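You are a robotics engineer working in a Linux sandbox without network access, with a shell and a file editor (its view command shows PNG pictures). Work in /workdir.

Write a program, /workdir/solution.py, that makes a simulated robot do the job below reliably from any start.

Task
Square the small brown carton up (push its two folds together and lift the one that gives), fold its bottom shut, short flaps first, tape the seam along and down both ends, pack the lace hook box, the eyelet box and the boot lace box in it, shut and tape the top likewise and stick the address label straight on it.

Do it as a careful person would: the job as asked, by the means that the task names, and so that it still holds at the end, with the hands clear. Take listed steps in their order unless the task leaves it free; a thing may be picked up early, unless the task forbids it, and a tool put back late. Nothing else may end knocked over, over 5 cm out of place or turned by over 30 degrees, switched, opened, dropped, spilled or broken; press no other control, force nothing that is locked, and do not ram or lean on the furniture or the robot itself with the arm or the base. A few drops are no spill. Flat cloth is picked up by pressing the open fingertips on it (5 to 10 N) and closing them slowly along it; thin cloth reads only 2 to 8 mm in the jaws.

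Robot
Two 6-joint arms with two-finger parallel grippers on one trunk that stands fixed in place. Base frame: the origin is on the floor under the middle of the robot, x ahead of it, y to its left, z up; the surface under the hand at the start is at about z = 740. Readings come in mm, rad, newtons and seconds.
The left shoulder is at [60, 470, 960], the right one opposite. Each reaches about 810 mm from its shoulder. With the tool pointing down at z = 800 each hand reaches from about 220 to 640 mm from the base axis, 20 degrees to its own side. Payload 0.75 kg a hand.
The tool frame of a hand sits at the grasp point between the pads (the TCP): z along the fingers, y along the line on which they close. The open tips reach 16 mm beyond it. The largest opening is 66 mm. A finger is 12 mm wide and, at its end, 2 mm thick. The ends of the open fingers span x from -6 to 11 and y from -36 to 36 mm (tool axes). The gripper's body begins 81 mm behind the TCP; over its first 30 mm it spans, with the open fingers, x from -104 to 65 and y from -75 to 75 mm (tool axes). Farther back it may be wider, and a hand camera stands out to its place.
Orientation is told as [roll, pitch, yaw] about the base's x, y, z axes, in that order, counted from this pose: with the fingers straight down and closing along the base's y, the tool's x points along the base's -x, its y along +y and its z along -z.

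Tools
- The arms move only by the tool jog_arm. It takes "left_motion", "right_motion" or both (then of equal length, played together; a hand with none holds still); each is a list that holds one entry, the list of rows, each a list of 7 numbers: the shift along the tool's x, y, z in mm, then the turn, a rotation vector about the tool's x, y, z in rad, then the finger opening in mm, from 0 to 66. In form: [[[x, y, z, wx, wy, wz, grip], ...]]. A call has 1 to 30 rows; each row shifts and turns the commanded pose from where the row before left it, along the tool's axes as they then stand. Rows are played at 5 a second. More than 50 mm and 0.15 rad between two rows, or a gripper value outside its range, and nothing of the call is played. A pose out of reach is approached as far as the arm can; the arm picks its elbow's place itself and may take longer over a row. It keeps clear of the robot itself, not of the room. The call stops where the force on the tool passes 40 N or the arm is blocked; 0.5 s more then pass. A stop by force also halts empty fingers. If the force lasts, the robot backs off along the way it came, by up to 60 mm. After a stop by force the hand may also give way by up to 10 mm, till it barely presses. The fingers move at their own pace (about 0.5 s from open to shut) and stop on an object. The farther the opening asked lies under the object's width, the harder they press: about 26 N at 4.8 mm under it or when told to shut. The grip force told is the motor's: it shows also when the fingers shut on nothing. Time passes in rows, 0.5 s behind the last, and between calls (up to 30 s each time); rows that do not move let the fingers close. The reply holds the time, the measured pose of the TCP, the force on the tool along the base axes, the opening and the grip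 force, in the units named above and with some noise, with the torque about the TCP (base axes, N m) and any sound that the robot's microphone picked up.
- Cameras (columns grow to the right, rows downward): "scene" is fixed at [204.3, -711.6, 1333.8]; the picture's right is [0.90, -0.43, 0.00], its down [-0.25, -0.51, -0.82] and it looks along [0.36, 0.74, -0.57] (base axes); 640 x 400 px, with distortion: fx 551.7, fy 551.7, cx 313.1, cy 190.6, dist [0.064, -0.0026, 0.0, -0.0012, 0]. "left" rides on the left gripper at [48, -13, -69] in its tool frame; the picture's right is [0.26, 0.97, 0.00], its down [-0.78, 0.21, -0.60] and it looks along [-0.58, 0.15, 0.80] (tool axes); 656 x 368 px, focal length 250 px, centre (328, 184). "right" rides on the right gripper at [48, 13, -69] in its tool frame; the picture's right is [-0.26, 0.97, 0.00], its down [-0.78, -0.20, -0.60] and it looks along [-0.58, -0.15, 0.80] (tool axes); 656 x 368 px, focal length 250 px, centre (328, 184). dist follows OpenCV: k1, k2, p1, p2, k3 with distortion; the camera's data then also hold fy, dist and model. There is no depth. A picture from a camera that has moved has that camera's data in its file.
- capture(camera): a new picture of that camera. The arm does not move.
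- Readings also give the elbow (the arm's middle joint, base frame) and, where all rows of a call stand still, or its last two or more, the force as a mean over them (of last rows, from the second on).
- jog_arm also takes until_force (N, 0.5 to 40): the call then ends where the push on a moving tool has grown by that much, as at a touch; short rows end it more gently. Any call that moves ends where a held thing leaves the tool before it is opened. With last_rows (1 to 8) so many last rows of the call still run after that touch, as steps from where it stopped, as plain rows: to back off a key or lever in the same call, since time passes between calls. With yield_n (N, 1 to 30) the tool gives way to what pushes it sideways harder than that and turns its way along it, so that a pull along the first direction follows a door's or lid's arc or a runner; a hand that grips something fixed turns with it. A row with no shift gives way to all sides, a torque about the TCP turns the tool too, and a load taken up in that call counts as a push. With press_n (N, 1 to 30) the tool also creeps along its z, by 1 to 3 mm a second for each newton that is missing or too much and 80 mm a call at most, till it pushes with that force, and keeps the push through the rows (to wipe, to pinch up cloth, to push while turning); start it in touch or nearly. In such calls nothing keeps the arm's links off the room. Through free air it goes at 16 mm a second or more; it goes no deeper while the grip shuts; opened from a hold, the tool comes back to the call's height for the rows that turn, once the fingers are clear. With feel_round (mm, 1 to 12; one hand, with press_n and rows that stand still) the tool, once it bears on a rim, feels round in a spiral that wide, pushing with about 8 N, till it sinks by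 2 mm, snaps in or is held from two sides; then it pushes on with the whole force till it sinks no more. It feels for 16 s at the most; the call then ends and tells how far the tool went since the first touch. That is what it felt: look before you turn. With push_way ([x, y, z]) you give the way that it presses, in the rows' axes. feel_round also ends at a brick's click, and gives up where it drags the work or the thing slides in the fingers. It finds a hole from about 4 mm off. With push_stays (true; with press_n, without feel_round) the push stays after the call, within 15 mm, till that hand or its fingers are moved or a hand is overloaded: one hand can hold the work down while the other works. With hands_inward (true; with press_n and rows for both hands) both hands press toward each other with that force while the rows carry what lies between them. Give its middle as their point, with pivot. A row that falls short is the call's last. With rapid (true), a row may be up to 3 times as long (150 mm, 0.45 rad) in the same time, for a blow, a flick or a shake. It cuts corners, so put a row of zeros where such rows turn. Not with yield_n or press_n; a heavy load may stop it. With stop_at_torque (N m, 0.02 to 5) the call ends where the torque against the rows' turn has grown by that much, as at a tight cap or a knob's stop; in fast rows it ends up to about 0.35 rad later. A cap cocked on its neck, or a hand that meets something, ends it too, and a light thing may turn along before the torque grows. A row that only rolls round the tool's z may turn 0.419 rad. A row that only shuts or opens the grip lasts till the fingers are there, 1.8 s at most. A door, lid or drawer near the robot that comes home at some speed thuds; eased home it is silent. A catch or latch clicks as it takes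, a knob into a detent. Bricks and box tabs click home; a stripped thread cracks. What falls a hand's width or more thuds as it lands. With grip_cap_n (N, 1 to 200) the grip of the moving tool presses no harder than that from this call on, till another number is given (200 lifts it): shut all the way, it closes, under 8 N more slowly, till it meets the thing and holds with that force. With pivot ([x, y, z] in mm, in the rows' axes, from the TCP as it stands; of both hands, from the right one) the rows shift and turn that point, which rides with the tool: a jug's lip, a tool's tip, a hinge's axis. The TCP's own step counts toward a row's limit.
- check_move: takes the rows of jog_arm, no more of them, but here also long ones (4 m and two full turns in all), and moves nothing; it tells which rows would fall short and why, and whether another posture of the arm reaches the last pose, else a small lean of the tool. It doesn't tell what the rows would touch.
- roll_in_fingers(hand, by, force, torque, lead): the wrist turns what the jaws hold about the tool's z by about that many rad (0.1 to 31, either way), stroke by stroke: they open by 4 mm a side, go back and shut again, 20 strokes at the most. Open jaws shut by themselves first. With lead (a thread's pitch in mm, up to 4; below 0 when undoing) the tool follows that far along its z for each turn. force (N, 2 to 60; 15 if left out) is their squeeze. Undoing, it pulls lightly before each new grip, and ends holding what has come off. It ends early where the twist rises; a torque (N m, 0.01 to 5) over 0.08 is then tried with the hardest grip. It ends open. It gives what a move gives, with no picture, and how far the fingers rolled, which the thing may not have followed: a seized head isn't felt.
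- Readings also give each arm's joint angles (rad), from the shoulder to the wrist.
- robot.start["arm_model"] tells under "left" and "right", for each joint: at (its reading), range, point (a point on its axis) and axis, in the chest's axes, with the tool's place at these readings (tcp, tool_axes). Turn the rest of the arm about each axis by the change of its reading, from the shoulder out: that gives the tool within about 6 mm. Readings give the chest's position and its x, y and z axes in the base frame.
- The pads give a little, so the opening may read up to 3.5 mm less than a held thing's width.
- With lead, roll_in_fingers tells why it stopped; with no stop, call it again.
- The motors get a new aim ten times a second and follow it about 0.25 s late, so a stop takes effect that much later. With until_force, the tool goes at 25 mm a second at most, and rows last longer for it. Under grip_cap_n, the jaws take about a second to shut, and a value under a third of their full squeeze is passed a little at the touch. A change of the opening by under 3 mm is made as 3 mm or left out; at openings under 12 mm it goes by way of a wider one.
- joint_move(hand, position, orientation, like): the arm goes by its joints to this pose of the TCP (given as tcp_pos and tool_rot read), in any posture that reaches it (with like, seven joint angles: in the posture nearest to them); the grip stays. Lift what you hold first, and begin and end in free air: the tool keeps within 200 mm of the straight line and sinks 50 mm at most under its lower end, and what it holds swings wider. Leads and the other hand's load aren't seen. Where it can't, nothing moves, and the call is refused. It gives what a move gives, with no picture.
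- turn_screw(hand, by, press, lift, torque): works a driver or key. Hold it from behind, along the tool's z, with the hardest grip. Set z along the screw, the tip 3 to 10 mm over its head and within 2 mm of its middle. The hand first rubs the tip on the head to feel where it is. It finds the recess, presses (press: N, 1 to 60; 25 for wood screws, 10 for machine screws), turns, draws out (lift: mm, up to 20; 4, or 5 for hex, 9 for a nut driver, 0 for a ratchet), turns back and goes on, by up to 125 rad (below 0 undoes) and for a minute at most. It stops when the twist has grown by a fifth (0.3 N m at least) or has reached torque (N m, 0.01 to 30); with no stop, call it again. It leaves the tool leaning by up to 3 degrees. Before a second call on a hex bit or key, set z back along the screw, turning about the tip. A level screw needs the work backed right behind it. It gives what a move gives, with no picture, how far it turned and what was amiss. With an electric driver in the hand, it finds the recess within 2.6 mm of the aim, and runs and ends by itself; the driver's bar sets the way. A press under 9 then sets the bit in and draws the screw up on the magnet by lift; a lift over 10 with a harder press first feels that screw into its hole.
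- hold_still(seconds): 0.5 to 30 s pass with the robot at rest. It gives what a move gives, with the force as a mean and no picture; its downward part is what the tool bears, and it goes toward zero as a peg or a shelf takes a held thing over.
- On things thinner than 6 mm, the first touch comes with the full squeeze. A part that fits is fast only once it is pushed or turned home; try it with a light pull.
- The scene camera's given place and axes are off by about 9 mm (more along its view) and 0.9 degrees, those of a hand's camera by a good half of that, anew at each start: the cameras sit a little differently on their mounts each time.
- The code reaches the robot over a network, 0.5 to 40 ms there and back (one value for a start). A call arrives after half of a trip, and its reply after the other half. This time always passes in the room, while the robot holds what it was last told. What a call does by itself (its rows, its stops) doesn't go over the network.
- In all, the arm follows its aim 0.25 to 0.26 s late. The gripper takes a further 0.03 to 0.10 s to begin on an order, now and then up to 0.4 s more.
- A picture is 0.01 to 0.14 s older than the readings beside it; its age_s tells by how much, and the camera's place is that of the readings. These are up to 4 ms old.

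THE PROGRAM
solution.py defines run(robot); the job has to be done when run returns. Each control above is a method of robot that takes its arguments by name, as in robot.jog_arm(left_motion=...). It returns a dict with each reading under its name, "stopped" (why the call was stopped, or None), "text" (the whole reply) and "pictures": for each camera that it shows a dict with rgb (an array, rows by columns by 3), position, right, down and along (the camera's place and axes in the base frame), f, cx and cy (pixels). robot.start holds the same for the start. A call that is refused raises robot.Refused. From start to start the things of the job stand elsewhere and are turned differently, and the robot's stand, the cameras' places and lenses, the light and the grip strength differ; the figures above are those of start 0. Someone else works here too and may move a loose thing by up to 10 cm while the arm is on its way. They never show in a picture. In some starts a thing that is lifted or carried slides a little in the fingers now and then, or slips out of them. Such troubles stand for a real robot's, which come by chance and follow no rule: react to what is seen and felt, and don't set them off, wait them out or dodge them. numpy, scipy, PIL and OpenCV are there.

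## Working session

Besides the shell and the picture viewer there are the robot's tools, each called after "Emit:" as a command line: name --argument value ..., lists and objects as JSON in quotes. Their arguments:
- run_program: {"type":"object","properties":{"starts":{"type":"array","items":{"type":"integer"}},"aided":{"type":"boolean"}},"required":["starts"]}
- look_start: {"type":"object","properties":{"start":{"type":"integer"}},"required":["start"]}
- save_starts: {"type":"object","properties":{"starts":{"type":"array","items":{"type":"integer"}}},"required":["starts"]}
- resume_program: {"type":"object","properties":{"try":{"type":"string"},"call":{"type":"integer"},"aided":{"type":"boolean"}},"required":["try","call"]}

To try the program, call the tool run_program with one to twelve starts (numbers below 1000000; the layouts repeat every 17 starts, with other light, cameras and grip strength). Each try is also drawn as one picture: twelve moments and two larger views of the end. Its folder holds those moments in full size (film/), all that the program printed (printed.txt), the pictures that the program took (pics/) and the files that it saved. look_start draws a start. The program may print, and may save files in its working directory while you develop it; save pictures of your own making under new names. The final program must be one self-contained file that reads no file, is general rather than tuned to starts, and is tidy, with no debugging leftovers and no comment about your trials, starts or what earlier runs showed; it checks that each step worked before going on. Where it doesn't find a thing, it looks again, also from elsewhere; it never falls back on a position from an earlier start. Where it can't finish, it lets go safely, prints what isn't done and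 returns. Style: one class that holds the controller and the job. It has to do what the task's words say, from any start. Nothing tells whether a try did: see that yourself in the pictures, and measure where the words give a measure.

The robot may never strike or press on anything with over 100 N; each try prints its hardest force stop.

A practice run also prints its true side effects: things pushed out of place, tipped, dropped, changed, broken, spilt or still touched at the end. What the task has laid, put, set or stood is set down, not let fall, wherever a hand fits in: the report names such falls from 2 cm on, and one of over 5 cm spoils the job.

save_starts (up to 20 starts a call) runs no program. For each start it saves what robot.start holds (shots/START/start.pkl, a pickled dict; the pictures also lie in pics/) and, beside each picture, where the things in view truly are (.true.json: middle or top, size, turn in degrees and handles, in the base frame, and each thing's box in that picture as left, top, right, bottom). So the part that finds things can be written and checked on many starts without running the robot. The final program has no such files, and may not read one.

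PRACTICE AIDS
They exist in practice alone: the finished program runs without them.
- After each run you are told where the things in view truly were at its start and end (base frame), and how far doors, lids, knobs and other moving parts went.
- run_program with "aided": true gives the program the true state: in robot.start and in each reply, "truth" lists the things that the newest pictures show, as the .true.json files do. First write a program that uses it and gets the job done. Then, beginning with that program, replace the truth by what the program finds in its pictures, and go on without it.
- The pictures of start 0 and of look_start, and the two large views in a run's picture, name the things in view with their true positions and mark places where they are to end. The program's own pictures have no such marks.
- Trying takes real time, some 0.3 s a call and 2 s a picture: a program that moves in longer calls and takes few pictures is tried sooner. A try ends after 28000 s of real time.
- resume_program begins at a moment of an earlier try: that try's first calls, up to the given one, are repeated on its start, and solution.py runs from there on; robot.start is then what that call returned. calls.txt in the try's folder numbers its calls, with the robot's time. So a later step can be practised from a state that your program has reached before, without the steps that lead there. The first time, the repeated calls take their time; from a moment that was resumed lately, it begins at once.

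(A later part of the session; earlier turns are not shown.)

View /workdir/tmp/v.png

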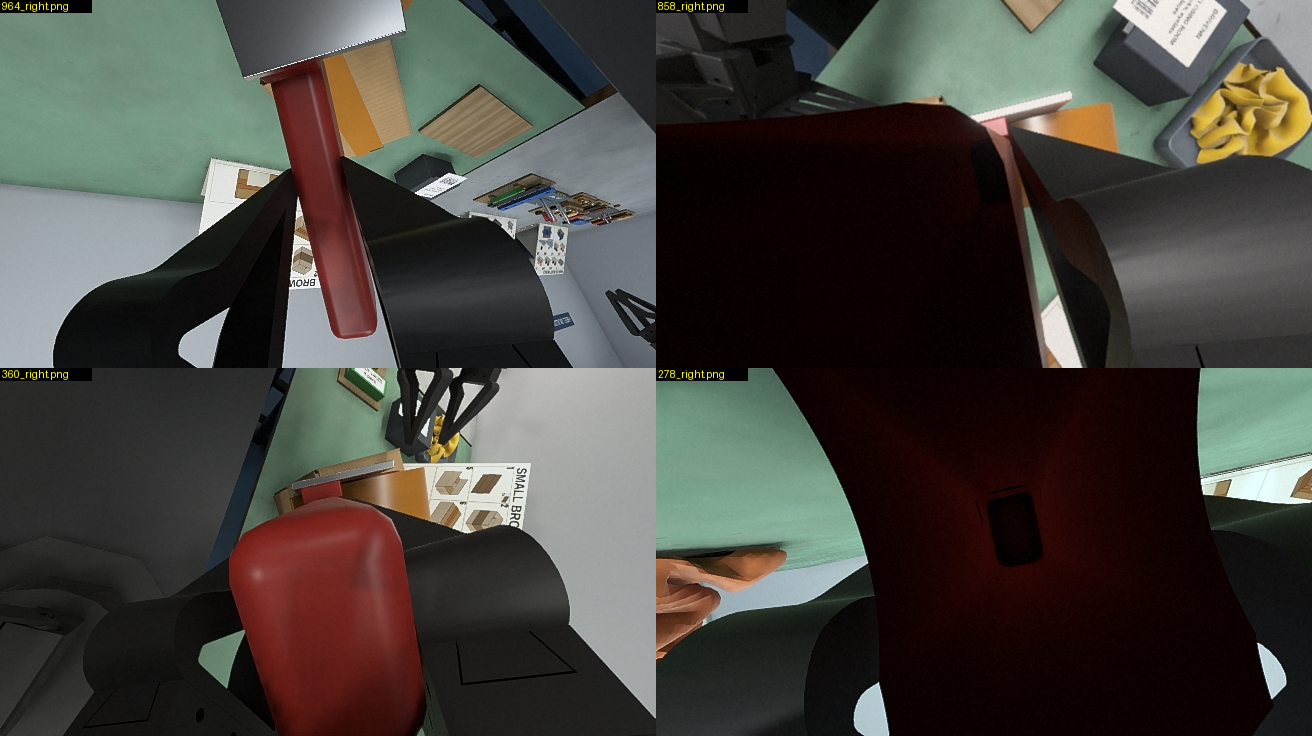

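```bash
cd /workdir; sed -n 1,172p src/30_vision.py; sed -n 196,216p src/30_vision.py; grep -n "GUN_BODY" -A3 src/10_head.py
```

```text
    # -------------------------------------------------------------------------------------------------- pictures

    def snap(self, camera):
        """A new picture, freed of distortion and of the camera's colour cast."""
        picture = self.robot.capture(camera=camera)['pictures'][camera]
        rgb = picture['rgb']
        place = picture['position'], np.c_[picture['right'], picture['down'], picture['along']]
        view = Record(camera=camera, f=picture['f'], centre=np.array([picture['cx'], picture['cy']]), scores={},
                      weight=1.0 if camera in SIDE else 0.35)
        if 'dist' in picture:
            matrix = np.array([[view.f, 0, picture['cx']], [0, picture['fy'], picture['cy']], [0, 0, 1]])
            rgb = cv2.undistort(rgb, matrix, np.array(picture['dist']), None, matrix * [1, view.f / picture['fy'], 1])
        if camera in SIDE:
            p, axes = self.read_pose(camera)
            point, turned = self.nominal.setdefault(camera, (axes.T @ (place[0] - p), axes.T @ place[1]))
            view.q = self.read_joints(camera, tip_at(place[0], place[1] @ turned.T, point))
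        self.nominal.setdefault(camera, place)
        smooth = cv2.GaussianBlur(rgb.astype(np.float32), (0, 0), 0.8) + 4
        view.chroma, view.bright = np.log(smooth[..., [0, 2]] / smooth[..., [1]]), smooth.max(2)
        mat = (view.chroma[..., 0] < -0.1) & (view.chroma[..., 1] < 0.05) & (view.bright > 60) & (view.bright < 250)
        known = self.mat_colour.setdefault(camera, [])
        view.white = 1.2 * np.median(view.bright[mat]) if mat.mean() > 0.03 else 190
        if mat.mean() > 0.03:
            known.append(np.median(view.chroma[mat], 0))
        view.chroma -= np.median(known, 0) if known else (-0.25, -0.2)
        return view

    def lens(self, view):
        """Where the camera truly was, and its axes."""
        mount, (p, axes) = self.mount[view.camera], self.nominal[view.camera]
        p, axes = p + mount[:3], turn(mount[3:]) @ axes
        if view.camera == 'scene':
            return p, axes
        tcp, tool = forward(view.camera, view.q + self.arm[view.camera].offset)
        return tcp + tool @ p, tool @ axes

    @staticmethod
    def project(view, lens, points):
        local = (points - lens[0]) @ lens[1]
        return view.centre + view.f * local[..., :2] / np.maximum(local[..., 2:], 1)

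    @staticmethod
    def evidence(view, colours):
        """For each pixel: 1 where it has one of the colours, -1 where it has not, 0 where the dark robot may be."""
        if colours not in view.scores:
            away = {name: np.min([np.hypot(view.chroma[..., 0] - a, view.chroma[..., 1] - b) for a, b in shades], 0)
                    for name, shades in COLOURS.items()}
            light, score = view.bright / view.white, -1

            def nearness(names):
                own, rest = ([away[name] for name in away if (name in names) == wanted] for wanted in (True, False))
                return np.clip((np.min(rest, 0) - np.min(own, 0)) / 0.25, -1, 1)

            grey = nearness({'white'})
            if set(colours) - {'white'}:
                score = nearness(set(colours) - {'white'}) * np.clip((view.bright - 32) / 22, 0, 1)
                score *= np.where(grey > 0, np.clip(10 * light - 4.5, 0, 1), 1)
            if 'white' in colours:
                white = np.minimum(grey, np.clip((light - 0.92) / 0.2, -(len(colours) == 1), 1))
                if len(colours) == 2:
                    white[open_ground((grey > 0) & (light > 0.7), score > 0.3)] = -1
                score = np.maximum(score, white)
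            view.scores[colours] = score.astype(np.float32)
        return view.scores[colours]

    def outlines(self, view, lens, parts):
        """The outline of each part in the picture, and each of its corners as a mix of the part's points."""
        found = []
        for part in parts:
            depth, mix = (part - lens[0]) @ lens[1][:, 2] - 12, np.eye(len(part))
            if depth.min() < 0:
                i, j = np.nonzero((depth[:, None] >= 0) & (depth < 0))
                t = (depth[i] / (depth[i] - depth[j]))[:, None]
                mix = np.vstack([mix[depth >= 0], mix[i] * (1 - t) + mix[j] * t])
            pixels = self.project(view, lens, mix @ part).astype(np.float32)
            hull = cv2.convexHull(pixels, returnPoints=False)[:, 0] if len(mix) else []
            found.append((pixels[hull], mix[hull]))
        return found

    @staticmethod
    def silhouette(view, outlines):
        mask = np.zeros(view.bright.shape, np.uint8)
        for pixels, _ in outlines:
            if len(pixels):
                cv2.fillConvexPoly(mask, np.round(pixels * 8).astype(np.int32), 1, shift=3)
        return mask

    def share(self, views, colours, parts):
        """Of the pixels in which the parts should show, the share that has the colours."""
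        scores = np.concatenate([self.evidence(view, colours)[self.silhouette(
            view, self.outlines(view, self.lens(view), parts)) > 0] for view in views])
        return (scores > 0.3).sum() / max(20, (np.abs(scores) > 0.3).sum())

    def edges(self, view, colours, parts, reach):
        """Pair points on the silhouette's rim with the picture's edges within this many pixels of them."""
        lens, points = self.lens(view), np.vstack(parts)
        outlines, first, mixes, normals = self.outlines(view, lens, parts), 0, [np.zeros((0, len(points)))], [[0, 0]]
        for part, (pixels, mix) in zip(parts, outlines):
            for i in range(len(pixels)):
                side = pixels[i] - pixels[i - 1]
                count = int(min(np.hypot(*side) / 5 + 0.6, 70))
                t = (np.arange(count)[:, None] + 0.5) / max(count, 1)
                mixes.append(np.zeros((count, len(points))))
                mixes[-1][:, first:first + len(part)] = mix[i - 1] * (1 - t) + mix[i] * t
                normals += [np.array([side[1], -side[0]]) / (np.hypot(*side) + 1e-9)] * count
            first += len(part)
        mix, normal = np.vstack(mixes), np.reshape(normals[1:], (-1, 2))
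        pixel = self.project(view, lens, mix @ points)
        rim = map_coordinates(self.silhouette(view, outlines), (pixel + 1.8 * normal).T[::-1], order=0, cval=1) == 0
        mix, normal, pixel = mix[rim], normal[rim], pixel[rim]
        offsets = np.arange(-reach - 3, reach + 3.1, 0.5)
        line = pixel[:, None] + normal[:, None] * offsets[:, None]
        profile = map_coordinates(self.evidence(view, colours), line.T[::-1], order=1).T
        window = np.lib.stride_tricks.sliding_window_view(profile, 13, axis=1)
        inner, outer = window[..., :5].mean(2), window[..., 8:].mean(2)
        fall = np.minimum(inner, -outer)
        best = (fall - 0.25 * np.abs(offsets[6:-6]) / reach - 0.3 * np.abs(window[..., 6])).argmax(1)
        each = np.arange(len(best))
        good = fall[each, best] > 0.4
        crossing = offsets[6 + best] + 0.25 * np.clip(window[each, best, 2:11].sum(1), -4, 4)
        middle = window[:, window.shape[1] // 2]
        in_sight = good | (np.minimum(np.abs(middle[:, 1]), np.abs(middle[:, 11])) > 0.5)
        return Record(view=view, mix=mix[good], normal=normal[good], in_sight=in_sight.sum(),
                      level=((pixel * normal).sum(1) + crossing)[good])

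    def slips(self, edges, parts):
        """By how many pixels the rim of the parts lies off each edge."""
        pixels = self.project(edges.view, self.lens(edges.view), edges.mix @ np.vstack(parts))
        return (pixels * edges.normal).sum(1) - edges.level

    def align(self, views, colours, shape, guess, spread, reaches):
        """Fit a shape's parameters to the edges; gives them, and the share of the rim in sight that lies on one."""
        free, at = np.flatnonzero(spread), np.array(guess, float)
        scale = np.array(spread, float)[free]

        def residuals(values):
            at[free] = values
            parts = shape(at)
            slips = [self.slips(edges, parts) * edges.view.weight / max(1, reach / 5) for edges in paired]
            soft = np.concatenate(slips)
            return np.r_[np.sign(soft) * np.sqrt(np.log1p(soft ** 2)), 2 * (values - np.take(guess, free)) / scale]

        for reach in reaches:
            paired = [self.edges(view, colours, shape(at), reach) for view in views]
            at[free] = least_squares(residuals, at[free].copy(), x_scale=scale, diff_step=None, max_nfev=12).x
        close = sum((np.abs(self.slips(edges, shape(at))) < 2).sum() * edges.view.weight for edges in paired)
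        return at, close / max(25, sum(edges.in_sight * edges.view.weight for edges in paired))

    def climb(self, views, colours, shape, guess, spread):
        """Shift a shape's parameters step by step till it covers as much of its colours as it can; flaps also leap."""
        lenses = [self.lens(view) for view in views]

        def cover(at):
            parts = shape(at)
            return sum(view.weight * float(np.vdot(self.evidence(view, colours), self.silhouette(
                view, self.outlines(view, lens, parts)))) for view, lens in zip(views, lenses))

        at, best = np.array(guess, float), cover(guess)
        for size in (1, 0.5, 6, 3, 1, 0.5, 0.25, 0.12, 0.06):
            for _ in range(8):
                before = best
                for i, sign in product(np.flatnonzero(spread)[4 * (size > 1):], (1, -1)):
                    trial = at + np.eye(len(at))[i] * sign * size * spread[i]
                    trial[4:] = np.clip(trial[4:], -25, 90)
                    value = cover(trial)
                    if value > best + 15 * size:
                        at, best = trial, value
                if best == before:
                    break
        return at

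        return best[1]

    def measure(self, views, thing, guess):
        """Fit a thing to the views, starting from a guess; gives the fit and its support."""
        rough = np.maximum(self.climb(views, thing.colours, thing.shape, guess, thing.spread), thing.least)
        at, support = self.align(views, thing.colours, thing.shape, rough, thing.spread, (7, 4, 3))
        return np.maximum(at, thing.least), support

    def vantage(self, hand, target, azimuth, dip, distance, roll=0):
        """The pose from which the hand's camera sees the target in this direction, clear of the fingers."""
        axes = pointing(azimuth, dip, roll) @ spin(1, np.radians(14))
        return tip_at(target - distance * pointing(azimuth, dip)[:, 2], axes, np.array([48, 13 * SIDE[hand], -69]))

    def peek(self, hand, target, azimuth, dip, distance):
        """A picture of the target from as near to this direction and distance as the arm gets."""
        changes = product((0, 15, -15, 35, -35, 60, -60, 90, -90), (0, 12, -12, 25, -25), (0, 40, -40, 90, 160),
                          (0, 30, -30, 70, -70))
        ranked = sorted(changes, key=lambda change: np.abs(change) @ [1, 1.2, 0.35, 0.5])
        self.prepare(hand, ((None, [self.vantage(hand, target, azimuth + a, dip + b, distance + c, roll)])
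                            for a, b, c, roll in ranked), enough=20)
        return self.snap(hand)
345:GUN_BODY = [brick((-153.5, -27.5, -16), (-26, -10, 14)), drum(GUN_ROLL, 52.5, -24, 24),
346-            brick((-40, -63, -29), (153, 0, 27))]
```

```bash
cd /workdir && cat src/60_shut.py
```

```text
    # ---------------------------------------------------------------------------------------------------- flaps

    def by_carton(self, along, across, up=0):
        """A point by the standing carton: from the middle of its upper creases toward its far end, left and up."""
        carton = self.things['carton']
        x, y, yaw, corner = carton.at[:4]
        return np.r_[x, y, carton.rim + up] + along * level(yaw) + across * level(yaw + corner)

    def on_flap(self, flap, angle, radius, axes, aside=0, gap=0):
        """The pose with the fingertips on the outside of a flap (right, far, left, near) that is folded this far."""
        inward = level(self.things['carton'].at[2] + 90 + 90 * flap)
        crease = self.by_carton(*((0, -SHORT), (LONG, 0), (0, SHORT), (-LONG, 0))[flap], -CARD * (flap % 2))
        face = blend(-inward, Z, angle)
        gap += CARD + 5 * abs(axes[:, 0] @ face)
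        return tip_at(crease + aside * np.cross(inward, Z) + radius * blend(Z, inward, angle) + gap * face, axes)

    def pushing(self, flap, angle, dips, roll, aside=0, gap=0):
        """The pose of a hand that folds a flap from behind; it dips more steeply as the flap goes down."""
        axes = pointing(self.things['carton'].at[2] + 90 + 90 * flap, np.interp(angle, (0, 90), dips), roll)
        return self.on_flap(flap, angle, np.interp(angle, (0, 90), ((57, 52, 48, 52)[flap], 47)), axes, aside, gap)

    def face_flaps(self, pushers, opening):
        """Bring each hand behind its flap; gives for each its pose as a function of the flap's angle."""
        poses = {}
        for hand, (flap, aside, *choices) in pushers.items():
            first = min(self.things['carton'].at[4 + flap], 0)

            def way(dips, roll):
                behind = self.pushing(flap, first, dips, roll, aside, 30)
                return [shifted(behind, 40 * Z), behind] + [self.pushing(flap, a, dips, roll, aside) for a in (0, 50, 100)]

            dips, roll = self.prepare(hand, ((choice, way(*choice)) for choice in product(*choices)), ['carton'], opening)
            poses[hand] = partial(self.pushing, flap, dips=dips, roll=roll, aside=aside)
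        self.move(**{hand: poses[hand](min(self.things['carton'].at[4 + pushers[hand][0]], 0), gap=12) for hand in poses})
        self.settle(*poses)
        return poses

    def fold_both(self, poses, left, right):
        """Fold two flaps at once, each from one angle to another; one that is right down is also pressed on."""
        count = int(max(np.ptp(left), np.ptp(right)) / 5) + 2
        self.play(**{hand: [(*poses[hand](a), -np.interp(a, (98, 100), (0, 7)) * Z) for a in np.linspace(*span, count)]
                     for hand, span in (('left', left), ('right', right))})

    def start_short_flaps(self):
        """Fold both short flaps in at once, since one hand alone would only push the empty carton away."""
        poses = self.face_flaps(SHORT_PUSHERS, 40)
        self.fold_both(poses, (0, 95), (0, 95))
        self.wait(3)
        self.fold_both(poses, (95, 35), (95, 35))
        self.things['carton'].at[[5, 7]] = 50
        for hand in SIDE:
            self.withdraw(hand, 70)
            self.park(hand)
        self.inspect('carton', 'right', 'left')
        if min(self.things['carton'].at[[5, 7]]) < 20:
            raise RuntimeError('a short flap still stands')

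    def fold_short_flap(self, flap, crease):
        """Fold a short flap in; to crease it, squeeze it toward its wall, so far that it springs back only to level."""
        carton = self.things['carton']

        def pose(side, lean, opening, inside, up):
            leaning = turn(-np.interp(up, (17, 53), (0, lean)) * level(carton.at[2] + 90))
            point = self.by_carton((2 - flap) * (LONG - inside), 20 * side, up - CARD)
            leading = FINGERTIP + (2 - flap) * side * opening / 2 * Y
            return tip_at(point, leaning @ pointing(carton.at[2] + 90 * side, 83), leading)

        ways = ((stance, [pose(*stance, *station) for station in [(12, -34, 95), *FOLDING, STRADDLING]])
                for stance in product((1, -1), (0, 12)))
        stance = self.prepare('right', ways, ['carton'], 12)
        self.move(right=pose(*stance, *FOLDING[0]))
        self.settle('right')
        for station in FOLDING[1:] + [STRADDLING] * crease:
            self.arm['right'].grip = float(station[0])
            self.move(5, right=pose(*stance, *station))
        squeezed = False
        if crease and self.miss('right')[2] < 24:
            self.fingers('right', 19)
            squeezed = self.wait(15)['right_grasp_force'] > 0.7
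            self.fingers('right', 66)
        self.nudge('right', 40 * Z, 6)
        self.nudge('right', 90 * Z)
        if crease and not squeezed:
            raise RuntimeError('the fingers missed the short flap')
        carton.at[4 + flap] = 90 if crease else 25

    def crease_short_flaps(self):
        """A flap that still stands is stiff and takes the carton along, so it is first only bent."""
        standing = [flap for flap in (1, 3) if self.things['carton'].at[4 + flap] < 30]
        for flap, crease in [*product(standing, [False]), (1, True), (3, True)]:
            self.fold_short_flap(flap, crease)
            hands = SIDE if crease and flap == 3 else ['right']
            self.inspect('carton', *hands, slides=np.multiply((0, 20, 40), flap - 2))

    def holding(self, along, across, up, heading, force=0):
        """The pose of the open left fingertips on the shut long flaps."""
        axes = pointing(self.things['carton'].at[2] - 90 + heading, 35)
        return (*tip_at(self.by_carton(along, across, up), axes, FINGERTIP + 5 * X), -force * Z)

    def shut_long_flaps(self):
        """Fold the long flaps down, and leave the left hand on them with a fingertip on each."""
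        carton = self.things['carton']
        poses = self.face_flaps(LONG_PUSHERS, 50)
        lead = 'left' if carton.at[6] > 30 > carton.at[4] else 'right'
        first = 35 if max(carton.at[[4, 6]]) < 30 else 10
        self.caught = min(carton.at[[4, 6]]) < 30
        self.fold_both(poses, (0, first), (0, first))
        if max(np.linalg.norm(self.miss(hand)) for hand in SIDE) > 19:
            self.fold_both(poses, (first, -10), (first, -10))
            raise RuntimeError('a long flap catches on a short one')
        self.caught = False
        for leading, following in (((first, 70), (first, 20)), ((70, 100), (20, 15)), ((100, 100), (15, 98))):
            self.fold_both(poses, **{lead: leading, other(lead): following})
        self.arm['left'].grip = 66.0
        self.move(8, left=self.holding(-45, 14, 0, -22))
        self.move(5, left=self.holding(*ON_SEAM))
        self.move(5, 4, left=self.holding(*ON_SEAM, 20))
        carton.at[4:8] = 90
        self.withdraw('right', 100)
        views = [self.peek('right', self.by_carton(0, 0, -40), carton.at[2] + 45, 45, 330), self.snap('scene')]
        before = self.by_carton(0, 0)
        seen = self.recognise('carton', views, carton.at)
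        carton.at[4:8] = 90
        if not seen or self.miss('left')[2] > 14 or abs((self.by_carton(0, 0) - before) @ level(carton.at[2] + 90)) > 28:
            raise RuntimeError('the long flaps are not held shut')

    # --------------------------------------------------------------------------------------------------- taping

    def place_of(self, name):
        at = self.things[name].at
        return np.r_[at[:2], at[3]], yawed(at[2])

    def take_up(self, hand, name, grip, weight=0):
        """Note that the hand now holds a thing; grip is the tool's pose in the thing's axes."""
        arm = self.arm[hand]
        arm.held, arm.grasp = (name, self.things.pop(name)), grip
        thing = arm.held[1]
        points = (dots((thing.bulk or thing.shape)(np.zeros(4))) - grip[0]) @ grip[1]
        points = points[np.linalg.norm(points, axis=1) > 30]
        arm.spheres = np.c_[points, np.full(len(points), 3)][::len(points) // 150 + 1]
        arm.loads = [((GUN_ROLL - grip[0]) @ grip[1], weight * Z)]

    def put_down(self, hand):
        """Note that the hand holds its thing no longer; gives the thing."""
        arm = self.arm[hand]
        (name, thing), arm.held = arm.held, None
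        arm.spheres, arm.loads, arm.tip = np.zeros((0, 4)), [], FINGERTIP
        self.things[name] = thing
        return thing

    @staticmethod
    def tipping_gun(at):
        """The poses in which the hand rolls the gun from its side to upright, just above the place where it lies."""
        point, axes = absolute((np.r_[at[:2], at[3]], yawed(at[2])), GUN_GRASP)
        body, poses = (np.vstack(GUN_BODY) - GUN_GRIP) @ GUN_GRASP[1], []
        for angle in range(0, 91, 5):
            rolled = axes @ yawed(angle)
            poses.append((np.r_[point[:2], TABLE + 27 + 0.35 * angle - (body @ rolled[2]).min()], rolled))
        return poses

    def gun_way(self, back):
        """How the right hand comes down on the lying gun, goes on till its body pushes the handle's end, and lifts it."""
        place, offsets = self.place_of('tape gun'), ([-back, 0, 75], [-8, 0, 12], [-4, 0, 0], [18, 0, 0])
        lifting = [shifted(pose, 10 * place[1][:, 0]) for pose in self.tipping_gun(self.things['tape gun'].at)]
        return [absolute(place, (GUN_GRIP + off, pointing(0, 35))) for off in offsets] + lifting

    def fetch_gun(self):
        """Take the gun so that the handle's end comes to bear under the gripper's body when it is lifted."""
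        arm = self.arm['right']
        _, near, astride, pushed, lifted, *tipping = self.reach_for('right', 'tape gun', self.gun_way, [(24,), (14,), (6,)], 54)
        self.move(right=near)
        self.settle('right')
        self.move(5, right=astride)
        self.move(5, right=pushed)
        ahead = self.place_of('tape gun')[1][:, 0]
        self.nudge('right', (self.miss('right') @ ahead - 7.5) * ahead, 3)
        self.settle('right', within=1)
        if not 16 < self.fingers('right', 0) < 28:
            raise RuntimeError("the fingers missed the gun's handle")
        if self.gun_home is None:
            self.gun_home = self.things['tape gun'].at
        self.take_up('right', 'tape gun', GUN_GRASP, GUN_WEIGHT)
        arm.tip, self.aside = (GUN_ROLLER - GUN_GRIP) @ arm.grasp[1], np.clip(self.aside / 2, -9, 9) - 2
        self.move(8, right=lifted)
        self.play(right=tipping)

    def rolling(self, along, up, pitch, load=0, press=0):
        """The pose that has the gun's roller at this place on the seam's line, with the gun's nose down by pitch.

        Load 1 is a firm push toward the far end, press a force downward; the hand turns against the twist that
        they give the gun in the fingers.
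        """
        yaw, leaning = self.things['carton'].at[2], UPRIGHT @ turn(GUN_LEAN * Y)
        lever = turn(pitch * Y) @ leaning @ (GUN_ROLLER - GUN_GRIP)
        twist = GUN_TWIST * (load + press / GUN_PUSH * lever[0] / lever[2])
        axes = yawed(yaw) @ turn((pitch - twist) * Y) @ leaning @ GUN_GRASP[1]
        roller = self.by_carton(along, self.aside, CARD + up)
        return roller - yawed(yaw) @ lever, axes, GUN_PUSH * load * level(yaw) - press * Z

    def far_way(self, pitch, up):
        """The gun's way from behind the carton up its far wall and onto the top."""
        stations = (WALL + 28, 10, 64), (WALL + 12, up, pitch), (WALL, -9, pitch - 6, -1), (WALL + 4, 26, pitch - 6)
        return [self.rolling(*station)[:2] for station in stations]

    def near_way(self, pitch):
        """The gun's way along the top, down the near wall and away."""
        stations = ((82, 12, 63), (-88, 12, pitch + 3), (-WALL - 8, 16, pitch), (-WALL - 8, -20, pitch),
                    (-WALL, -52, pitch, 1), (-WALL - 12, -45, 48), (-WALL - 12, 45, 48))
        return [self.rolling(*station)[:2] for station in stations]

    def roll_to(self, along, up, pitch, *push, step=6):
        """Take the roller to a station; if the arm cannot reach that, then with the gun tipped a little more or less."""
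        for change in (0, 2, -2, 4, -4, 6):
            with suppress(Unreachable):
                return self.move(step, 3, right=self.rolling(along, up, pitch + change, *push))
        raise Unreachable('the gun cannot be brought to its place')

    def press_on(self, lifted, pressed, least, most):
        """Roll to the station pressed(load), ever more firmly, till tape is heard to pay out; gives that load, or 0.

        The gun may have shifted in the fingers, so the roller is also lifted and tried to either side of its aim.
        """
        rips, middle = self.heard.count('rip'), self.aside
        for load, aside in dict.fromkeys((min(max(load, least), most), aside) for load, aside in PRESSINGS):
            before = self.aside
            try:
                if before != middle + aside:
                    self.roll_to(*lifted)
                    if self.heard.count('rip') == rips:
                        self.aside = middle + aside
                        self.roll_to(*lifted)
                self.roll_to(*pressed(load))
            except Unreachable:
                self.aside = before
            if self.heard.count('rip') > rips:
                self.aside += 6 * np.sign(self.aside - middle)
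                return load
        self.aside = middle
        return 0

    @staticmethod
    def on_wall(end, up, pitch, load=0):
        """A station on the far (1) or near (-1) wall; a firm push makes the gun sink, so it then starts higher."""
        return end * WALL, max(up, np.interp(load * end, (0.6, 1.1), (-55, -34))), pitch, -end * load

    def roll_on_top(self, along, pitch):
        self.press_on((along, 20, pitch), lambda load: (along, 12, pitch, 0, 12 * load), 0.9, 1.1)

    def roll_on_wall(self, end, up, pitch, least):
        """Roll to this height on a wall; gives the load under which the tape stuck."""
        load = self.press_on(self.on_wall(end, up, pitch), partial(self.on_wall, end, up, pitch), least, 1.5)
        if not load:
            raise RuntimeError('the tape did not stick')
        return load

    def touch_wall(self, end, up, pitch):
        """Stick the tape to a wall; gives a load under which it goes on sticking."""
        load = np.interp(self.roll_on_wall(end, up, pitch, 0.45), (0.75, 1.5), (0.9, 1.5))
        with suppress(Unreachable):
            self.roll_to(*self.on_wall(end, up, pitch, load))
        return load

    def start_tape(self):
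        """Roll the tape up the far wall and onto the top."""
        carton = self.things['carton']
        ways = ((far, self.far_way(*far) + self.near_way(near)) for far in FAR_STARTS for near in NEAR_PITCHES)
        pitch, up = self.prepare('right', ways, ['carton', 'left'], enough=8)
        self.move(12, right=self.rolling(WALL + 12, up, pitch))
        self.settle('right')
        self.heard = ''
        load = self.touch_wall(1, up, pitch)
        self.aside += 6
        self.roll_on_wall(1, -9, pitch - 6, load)
        along = level(carton.at[2])
        carton.at[:2] += along[:2] * np.clip(self.miss('right') @ along, -15, 0)
        for up in (-9, 26):
            self.roll_to(WALL + 4, up, pitch - 6, step=8)
        self.aside -= 4
        self.roll_to(84, 26, pitch - 6, step=8)
        self.roll_on_top(84, pitch - 6)
        if self.miss('right')[2] < -13:
            raise RuntimeError('the roller did not get onto the top')

    def round_near_edge(self, pitch):
        """Take the roller over the top's near edge; it stays high if the carton has been drawn along."""
        carton = self.things['carton']
        for _ in range(3):
            self.roll_to(-WALL - 8, 14, pitch)
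            free = min(self.miss('right')[2], 9)
            self.roll_to(-WALL - 8, -6, pitch)
            if self.miss('right')[2] < max(9, free + 5):
                return self.roll_to(-WALL - 6, -20, pitch)
            self.roll_to(-WALL - 8, 12, pitch)
            carton.at[:2] -= 12 * level(carton.at[2])[:2]
        raise RuntimeError('the roller did not get past the edge')

    def finish_tape(self):
        """With the left hand moved aside, roll the tape along the seam and down the near wall, and cut it there."""
        for station in ((-54, 2, 14, -25), (-45, 65, 20, -18), (0, 55, 20, 0)):
            self.move(12, left=self.holding(*station))
        self.move(6, left=self.holding(*BY_SEAM, 13))
        ways = ((pitch, self.near_way(pitch)) for pitch in NEAR_PITCHES)
        pitch = self.choose('right', ways, ['carton', 'left'], enough=6).choice or NEAR_PITCHES[-1]
        for along in (40, -3, -45, -88):
            self.roll_on_top(along, np.interp(along, (-88, -20, 82), (pitch + 3, 52, 63)))
        self.roll_to(-92, 16, pitch + 1)
        self.move(6, 3, left=self.holding(*BY_SEAM, 20))
        self.round_near_edge(pitch)
        load = self.touch_wall(-1, -22, pitch)
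        self.torn = 'snap' in self.heard
        load = self.roll_on_wall(-1, -52, pitch, load)
        for tipped in (50, 58, 66):
            if self.heard.rfind('rip') > self.heard.rfind('snap'):
                self.roll_to(-WALL, -52, tipped, load, step=5)
        for up in (-45, 45):
            self.roll_to(-WALL - 12, up, 48, step=12)
        self.move(6, left=self.holding(0, 55, 12, 0))
        self.withdraw('left')

    def return_gun(self):
        """Lay the gun down where it was first taken from, or a little ahead if that is tight by the robot's base.

        It is rolled onto its side only just above the table, since it swings down then if it has slid in the fingers.
        """
        at = self.gun_home + [np.clip(468 - self.gun_home[0], 0, 22), 0, 0, 0]
        rest = absolute((np.r_[at[:2], at[3]], yawed(at[2])), GUN_GRASP)
        way = self.tipping_gun(at)[::-1]
        self.travel('right', self.choose('right', [(None, way)], ['table']).start)
        self.play(right=way)
        self.set_down('right', rest, 24)
        self.put_down('right').at, self.gun_home = at, None
        self.fingers('right', 54)
        self.move(10, right=shifted(rest, yawed(at[2]) @ [-8, 0, 12]))
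        self.move(right=shifted(rest, yawed(at[2]) @ [-10, 0, 85]))

    def taped(self):
        """Whether the flaps are shut and tape shows along the seam and down the ends, wherever a camera faces them."""
        views = self.inspect('carton', 'right', 'left', dip=35)
        yaw = self.things['carton'].at[2]
        stations = [(along, CARD, Z) for along in range(-90, 91, 45)]
        stations += [(end * (LONG + CARD), -down, end * level(yaw)) for end in (1, -1) for down in (10, 28)]
        for along, up, normal in stations:
            points, contrasts = np.array([self.by_carton(along, across, up) for across in (-8, 8, -52, -44, 44, 52)]), []
            for view in views:
                lens = self.lens(view)
                pixels = self.project(view, lens, points).T[::-1]
                if unit(lens[0] - points[0]) @ normal > 0.4 and map_coordinates(view.bright, pixels, order=1).min() > 35:
                    amber = map_coordinates(cv2.blur(view.chroma[..., 0] - view.chroma[..., 1], (3, 3)), pixels, order=1)
                    contrasts.append(amber[:2].min() - np.median(amber[2:]))
            if max(contrasts, default=1) < 0.15:
                return False
        return not self.flaps_open()

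    def flaps_open(self):
        return min(self.things['carton'].at[[4, 6]]) < 66

    def shut_and_tape(self):
        """Shut the flaps on top and tape them, as far as that is still to do."""
        if self.flaps_open() or self.torn or not self.taped():
            self.inspect('tape gun', 'right', dip=70, distance=330)
            if self.caught:
                self.crease_short_flaps()
                self.caught = False
            self.put_back()
            self.shut_long_flaps()
            self.fetch_gun()
            self.start_tape()
            self.finish_tape()
            self.return_gun()
            self.park('left')
            if self.torn or not self.taped():
                raise RuntimeError('the tape does not run along the seam and down both ends in one piece')
        elif self.gun_home is not None and self.retries < 3:
            self.inspect('tape gun', 'right', dip=70, distance=330)
            self.fetch_gun()
            self.return_gun()

    # ---------------------------------------------------------------------------------------------- turning over

    def clamping(self, hand, spot, roll, part, lift, gap=0, force=0):
        """The pose of a hand on its long wall, when this part of the carton's half turn to the spot is done."""
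        at = self.things['carton'].at
        yaw = at[2] + (spot[2] - at[2]) * part - 12 * np.sin(np.pi * part)
        inward = level(yaw + 90 * SIDE[hand])
        turned = turn(180 * part * level(yaw - 90))
        low = (brick((-LONG - CARD, 0, -FLAP - 36), (LONG + CARD, 0, 68.5)) @ (turned @ yawed(yaw)).T)[:, 2].min()
        middle = np.r_[at[:2] + (spot[:2] - at[:2]) * part, TABLE - low + lift]
        wall, dip = middle - inward * (SHORT + CARD + gap), 10 - 0.22 * lift
        if hand == 'left':
            return (*tip_at(wall, pointing(yaw - 90, dip, roll), FINGERTIP - 5 * X), force * inward)
        up = turn(roll * inward) @ turned[:, 2]
        axes = frame(blend(inward, -up, dip * (1 - 2 * part)), up)
        return (*tip_at(wall - inward * 5 * abs(axes[:, 0] @ inward), axes), force * inward)

    def turning_ways(self, spot, part=1):
        """For each hand, its opening and the ways in which it could do this part of the half turn."""
        def way(hand, roll):
            pose = partial(self.clamping, hand, spot, roll)
            turning = [pose(t, 22) for t in np.linspace(0, part, int(8 * part) + 1)]
            return [shifted(pose(0, 0, 25), 60 * Z), pose(0, 0, 25), *turning] + [pose(1, 0, 20)] * (part == 1)

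        return [(hand, opening, [(roll, way(hand, roll)) for roll in rolls])
                for hand, opening, rolls in (('right', 56, CLAMP_ROLLS), ('left', 0, [0]))]

    def turn_over(self):
        """Clamp the carton between both hands and turn it end over end; the shut left fingers are its pivot."""
        if self.things['carton'].shape is upturned_carton:
            spot = self.free_spot((*self.things['carton'].at[:2], TURNED_YAW), upright_carton, self.turning_ways)
            pose = {hand: partial(self.clamping, hand, spot, self.prepare(hand, ways, ['carton'], opening))
                    for hand, opening, ways in self.turning_ways(spot)}

            def both(*where):
                return {hand: pose[hand](*where) for hand in SIDE}

            self.move(**both(0, 0, 25))
            self.settle(*SIDE)
            self.move(8, **both(0, 0, 1))
            self.move(8, 4, **both(0, 0, 0, 18))
            self.move(5, **both(0, 22, 0, 18))
            self.play(**{hand: [pose[hand](t, 22, 0, 18) for t in np.linspace(0, 1, 46)] for hand in SIDE})
            lowering, clear = [(both(1, lift, 0, 18), both(1, lift)) for lift in (12, 7, 3, -1)], both(1, 0, 20)
            self.stands(upright_carton, spot, TABLE + CARD + 2 * HIGH - 1)
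            for clamped, loose in lowering:
                self.move(4, **clamped)
                if max(self.miss(hand)[2] for hand in SIDE) > 9:
                    break
            self.move(4, 3, **loose)
            self.move(10, **clear)
            for hand in SIDE:
                self.nudge(hand, 130 * Z)
        self.inspect('carton', 'right', 'left')
```

```bash
cd /workdir && cat src/70_pack.py src/80_job.py src/90_run.py
```

```text
    # -------------------------------------------------------------------------------------------------- packing

    def grasp_of(self, name, heading, dip, beyond, depth):
        """The tool's pose in a box's own axes, for a grasp across its width and this far beyond its middle."""
        return level(heading) * beyond + Z * (GOODS[name][1][2] - depth), pointing(heading, dip)

    def picking_way(self, name, *grasp):
        pose = absolute(self.place_of(name), self.grasp_of(name, *grasp))
        return [shifted(pose, 15 * Z - 80 * pose[1][:, 2]), shifted(pose, 25 * Z), pose]

    def pick(self, hand, name, grasps):
        """Lift one of the goods with the best of these grasps."""
        _, over, grasp = self.reach_for(hand, name, partial(self.picking_way, name), grasps, 66)
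        self.move(**{hand: over})
        self.settle(hand)
        self.move(8, **{hand: grasp})
        self.settle(hand)
        if not -6 < self.fingers(hand, 0) - GOODS[name][1][1] < 3:
            raise RuntimeError(f'the fingers missed the {name}')
        self.take_up(hand, name, relative(self.place_of(name), grasp))
        self.nudge(hand, 70 * Z, 15)

    def packing_grasps(self, name):
        return [(heading, *STOWAGE[name].grasp, -4) for heading in (0, 180)]

    def fitting(self, hand, name, grasps, enough):
        """Those of the grasps for which the hand has this much room."""
        return [grasp for grasp in grasps if self.choose(
            hand, [(None, self.picking_way(name, *grasp))], (name, *SIDE), 66, enough).room >= enough]

    def passing_place(self, name):
        """A free place that both hands reach, and the left hand's grasps that fit it.

        It is on the table or the board if that can be, else on top of another of the goods.
        """
        (middle, axes), spots = self.place_of('board'), []
        for x, y, yaw in PASSING_SPOTS:
            on_board = (np.abs(([x, y, 0] - middle) @ axes) < np.divide(BOARD, 2) - 22)[:2].all()
            spots.append(((x, y, yaw, TABLE + BOARD[2] * on_board), 'board' if on_board else name))
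        spots += [(self.things[base].at + [0, 0, 0, GOODS[base][1][2]], base) for base in GOODS
                  if base != name and base in self.things]
        for taking, enough in ((9, 9), (4, 4), (0, 9), (0, 0), (self.least_room(), 4), (self.least_room(), 0)):
            grasps = self.fitting('left', name, PASSING_GRASPS, taking)
            for at, base in spots if grasps else []:
                at = np.array(at, float)
                with self.supposing(name, at):
                    if (self.leeway(self.things[name].shape(at), name, base) > 2 * enough
                            and self.fitting('right', name, self.packing_grasps(name), enough + 4)
                            and self.fitting('left', name, grasps, enough)):
                        return at, self.fitting('left', name, grasps, enough)
        raise RuntimeError(f'there is no place to pass the {name} on')

    def lay_down(self, hand, at):
        """Set the box in the hand down at this place and let go of it.

        If it has swung down in the fingers, it meets the table early and is laid flat by an arc over its lower end.
        """
        rest = absolute((np.r_[at[:2], at[3]], yawed(at[2])), self.arm[hand].grasp)
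        self.prepare(hand, [(None, [shifted(rest, 70 * Z), shifted(rest, 20 * Z)])])
        with suppress(RuntimeError):
            self.set_down(hand, rest)
        height, ahead = self.aim(hand)[0][2] - rest[0][2], level(bearing(rest[1][:, 2]))
        if height > 25 and self.width(hand) > 12:
            self.play(**{hand: [shifted(rest, (height - 3) * blend(Z, 1.5 * ahead, a)) for a in range(0, 91, 5)]})
        self.put_down(hand).at = at
        self.fingers(hand, 66)
        self.nudge(hand, 90 * Z)

    def pass_on(self, name):
        """With the left hand, put one of the goods down where the right hand can take it."""
        at, grasps = self.passing_place(name)
        self.pick('left', name, grasps)
        self.lay_down('left', at)
        self.park('left')

    def pack(self, name):
        """Set one of the goods in the carton.

        It enters lengthwise and is turned between the flaps; then it leans outward, so that the hand clears them.
        """
        carton, stow, (_, width, height) = self.things['carton'], STOWAGE[name], GOODS[name][1]
        if np.linalg.norm(self.things[name].at[:2] - carton.at[:2]) < SHORT:
            return self.check_packed(name)
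        for box in [box for box in GOODS if box in self.things and self.retries][::-1]:
            with suppress(RuntimeError):
                self.inspect(box, 'left', dip=65, distance=330)
        self.inspect('carton', 'right', dip=65)
        if not self.fitting('right', name, self.packing_grasps(name), 6 - 4 * self.retries):
            self.pass_on(name)
        self.pick('right', name, self.packing_grasps(name))
        grasp = self.arm['right'].grasp
        ahead = bearing(grasp[1][:, 2])

        def pose(side, share, z, lean=0, yaw=90):
            axes = turn(lean * level(carton.at[2] + 90)) @ yawed(carton.at[2] + yaw * side - ahead)
            middle = np.r_[self.by_carton(stow.along * share, stow.across * side * (share + 1) / 2)[:2], z + height / 2]
            return absolute((middle - axes[:, 2] * height / 2, axes), grasp)

        def way(side):
            floor = carton.rim - stow.depth
            return [pose(side, 0.3, carton.rim + FLAP + 25, yaw=25), pose(side, 0.3, carton.rim + 25, yaw=25),
                    pose(side, 0.3, carton.rim + 25), pose(side, 1, max(floor + 14, carton.rim - 35), stow.lean),
                    pose(side, 1, floor + 3, stow.lean)]

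        ways = ((side, way(side)) for side in ((1, -1) if carton.at[4] < carton.at[6] + 7 else (-1, 1)))
        _, entered, mouth, inside, rest = way(self.prepare('right', ways, ['carton', 'table']))
        self.settle('right')
        self.move(15, right=entered)
        if self.miss('right')[2] > 7.5:
            raise RuntimeError(f'the {name} has met a flap')
        self.move(15, 10, right=mouth)
        self.settle('right')
        self.move(10, right=inside)
        self.settle('right')
        self.move(5, right=rest)
        thing = self.put_down('right')
        thing.at = np.r_[self.by_carton(stow.along, stow.across)[:2], carton.at[2] + 90, carton.rim - stow.depth]
        self.fingers('right', width + 10)
        for station in (inside, mouth, shifted(mouth, FLAP * Z)):
            self.move(12, right=station)
        self.check_packed(name)

    def check_packed(self, name):
        """See the box in the carton, or else that it lies nowhere outside."""
        thing, carton = self.things[name], self.things['carton']
        views = [self.peek('right', self.by_carton(0, 0, -60), carton.at[2], 85, 300)]
        if self.share(views, thing.colours, thing.shape(self.measure(views, thing, thing.at)[0])) < 0.4:
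            thing.at[3] = TABLE
            with suppress(RuntimeError):
                self.find(name, self.overview('right'), 'right')
            if np.linalg.norm(thing.at[:2] - carton.at[:2]) > LONG:
                raise RuntimeError(f'the {name} is not in the carton')
        del self.things[name]

    # ------------------------------------------------------------------------------------------------ labelling

    def label_grasp(self, heading, dip, roll):
        """The tool's pose in the label's axes: aslant on the end that overhangs the feeder, jaws above each other."""
        inset = 13 + 3 * self.retries
        return tip_at(np.array([inset - LABEL[0] / 2, -22 * np.sign(heading), 0]), pointing(heading, dip, roll))

    def label_way(self, *grasp):
        place, pose = self.place_of('label'), self.label_grasp(*grasp)
        back = -40 * level(grasp[0])
        return [absolute(place, shifted(pose, off)) for off in (back + 60 * Z, back, 0, [-15, 0, 15], [-50, 0, 60])]

    def on_top(self, end, pose, along=0, up=0):
        """A pose that is told in the axes of a label in the middle of the carton's top, pointing to this end."""
        axes = yawed(self.things['carton'].at[2] + end)
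        return absolute((self.by_carton(0, 0, CARD + up) + axes @ [along, -6, 0], axes), pose)

    def dabbing(self, end, along, across, up, heading, dip):
        return self.on_top(end, tip_at(np.array([along, across, up]), pointing(heading, dip), FINGERTIP + 5 * X))

    def fetch_label(self):
        """Draw the label off its feeder, with the hand and grasp that have most room there and on the carton."""
        plans = []
        for hand, end in (('left', 180), ('right', 0)):
            for grasp in LABEL_GRASPS:
                laying = [self.on_top(end, self.label_grasp(*grasp), *at) for at in ((16, 115), (0, 9))]
                room = min(self.choose(hand, [(None, self.label_way(*grasp))], ('label', *SIDE), 30).room,
                           self.choose(hand, [(None, laying)], ('carton', *SIDE), 10).room)
                plans.append((min(room, 12), -len(plans), hand, end, grasp))
        _, _, hand, end, grasp = max(plans)
        self.things['label'].spread = 12, 12, 8, 6
        _, before, at, loose, clear = self.reach_for(hand, 'label', self.label_way, [grasp], 30)
        self.move(**{hand: before})
        self.settle(hand)
        self.move(8, **{hand: at})
        self.settle(hand)
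        self.fingers(hand, 0)
        self.label_hold = hand, end, self.label_grasp(*grasp)
        self.move(5, **{hand: loose})
        self.move(8, **{hand: clear})
        with suppress(RuntimeError):
            for _ in range(3):
                self.nudge(hand, 30 * Z, 15)

    def lay_label(self, hand, end, held):
        """Lay the label on the top, and have the other hand press it before letting go."""
        hanging = (dots([brick((-50, -38, -80), (57, 38, 0))]) - held[0]) @ held[1]
        self.arm[hand].spheres = np.c_[hanging, np.full(len(hanging), 3)]
        self.prepare(hand, [(None, [self.on_top(end, held, 16, 115)])])
        self.arm[hand].spheres = np.zeros((0, 4))
        self.settle(hand)
        for along, up in ((16, 75), (16, 60), (8, 40), (2, 20), (0, 9)):
            self.move(5, **{hand: self.on_top(end, held, along, up)})
        helper = other(hand)
        self.dab(helper, end, 12, 16, self.face_label(helper, end, [(12, 16)]))
        self.fingers(hand, 10)
        self.label_hold, self.label_laid = None, True
        self.nudge(hand, -42 * unit(self.aim(hand)[1][:, 2] * [1, 1, 0]), 3)
        self.nudge(helper, 15 * Z, 5)
        for side in SIDE:
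            self.withdraw(side)
            self.park(side)

    def stick_label(self):
        """Stick the label on the carton's top and press it down all over, as far as that is still to do."""
        if not self.label_laid:
            if not self.label_hold:
                self.fetch_label()
            self.lay_label(*self.label_hold)
        spots = list(product((20, 0, -20), (-16, 6, 28)))
        stance = self.face_label('right', 0, spots)
        for along, across in spots:
            self.move(8, right=self.dabbing(0, along, across, 14, *stance))
            self.dab('right', 0, along, across, stance)
        self.nudge('right', 15 * Z, 5)
        self.withdraw('right')
        self.check_label()

    def check_label(self):
        """See that the label lies straight on the carton's top."""
        carton = self.things['carton']
        carton.colours = 'card', 'amber', 'white'
        views = self.inspect('carton', 'right', dip=70, distance=300)
        middle = self.by_carton(0, 0, CARD)
        self.label_laid = self.recognise('label', views, (*middle[:2], carton.at[2], middle[2]))
        if not self.label_laid:
            raise RuntimeError('the label is not on the carton')
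        if abs(wrap(self.things['label'].at[2] - carton.at[2], 180)) > 10:
            print('The label sticks askew.')

    def face_label(self, hand, end, spots):
        """Bring the open fingers over the label; gives the heading and dip in which they reach these spots on it."""
        stances = product((end + 90, end + 70) if hand == 'right' else (-90, -110, -125), (60, 50, 40, 35))
        ways = ((stance, [self.dabbing(end, *spots[0], 60, *stance)] + [self.dabbing(end, *at, 0, *stance) for at in spots])
                for stance in stances)
        return self.prepare(hand, ways, ['carton'], 56)

    def dab(self, hand, end, along, across, stance):
        self.move(8, **{hand: self.dabbing(end, along, across, 3, *stance)})
        self.move(4, 3, **{hand: (*self.dabbing(end, along, across, 0, *stance), -14 * Z)})

    # -------------------------------------------------------------------------------------------------- the job

    def steps(self):
        return [('finding the things', self.survey),
                ('making room', self.push_board),
                ('squaring the carton up', self.square_up),
                ('standing the carton on its top flaps', self.stand_up),
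                ('folding the short bottom flaps', self.start_short_flaps),
                ('creasing the short bottom flaps', self.crease_short_flaps),
                ('placing the carton for taping', partial(self.shift_carton, BOTTOM_SPOT)),
                ('shutting and taping the bottom', self.shut_and_tape),
                ('turning the carton over', self.turn_over),
                ('placing the carton for packing', partial(self.shift_carton, TOP_SPOT)),
                *((f'packing the {name}', partial(self.pack, name)) for name in GOODS),
                ('folding the short top flaps', self.crease_short_flaps),
                ('shutting and taping the top', self.shut_and_tape),
                ('sticking the label on', self.stick_label)]

    def let_go(self, hand):
        """Put back what the hand holds, or else open it where it is, and take it out of the way."""
        arm = self.arm[hand]
        if arm.held and self.width(hand) < 12:
            self.put_down(hand)
        if not arm.held and self.width(hand) > 1:
            self.fingers(hand, min(66, self.width(hand) + 12))
        with suppress(RuntimeError):
            self.withdraw(hand)
        if arm.held:
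            name, thing = arm.held
            self.return_gun() if name == 'tape gun' else self.lay_down(hand, thing.at)
        self.park(hand)

    def recover(self):
        """After a step has failed: free both hands, see how the carton now stands, and put it right."""
        for hand in ('right', 'left') * 2:
            with suppress(Exception):
                self.let_go(hand)
        if 'carton' in self.things:
            with suppress(Exception):
                self.inspect('carton', 'right', 'left')
        if self.spot is not None and not (self.label_hold or self.arm['right'].held or self.arm['left'].held):
            with suppress(Exception):
                self.put_back()

    def attempt(self, title, step):
        for self.retries in range(5):
            try:
                step()
                return True
            except Exception as trouble:
                print(f'Trouble in {title}: {trouble}.')
                self.recover()
        return False

    def work(self):
        steps = self.steps()
        while steps and self.attempt(*steps[0]):
            steps.pop(0)
        print('Not done: ' + '; '.join(title for title, _ in steps) + '.' if steps else 'The carton is packed and labelled.')


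def run(robot):
    CartonPacker(robot).work()
```

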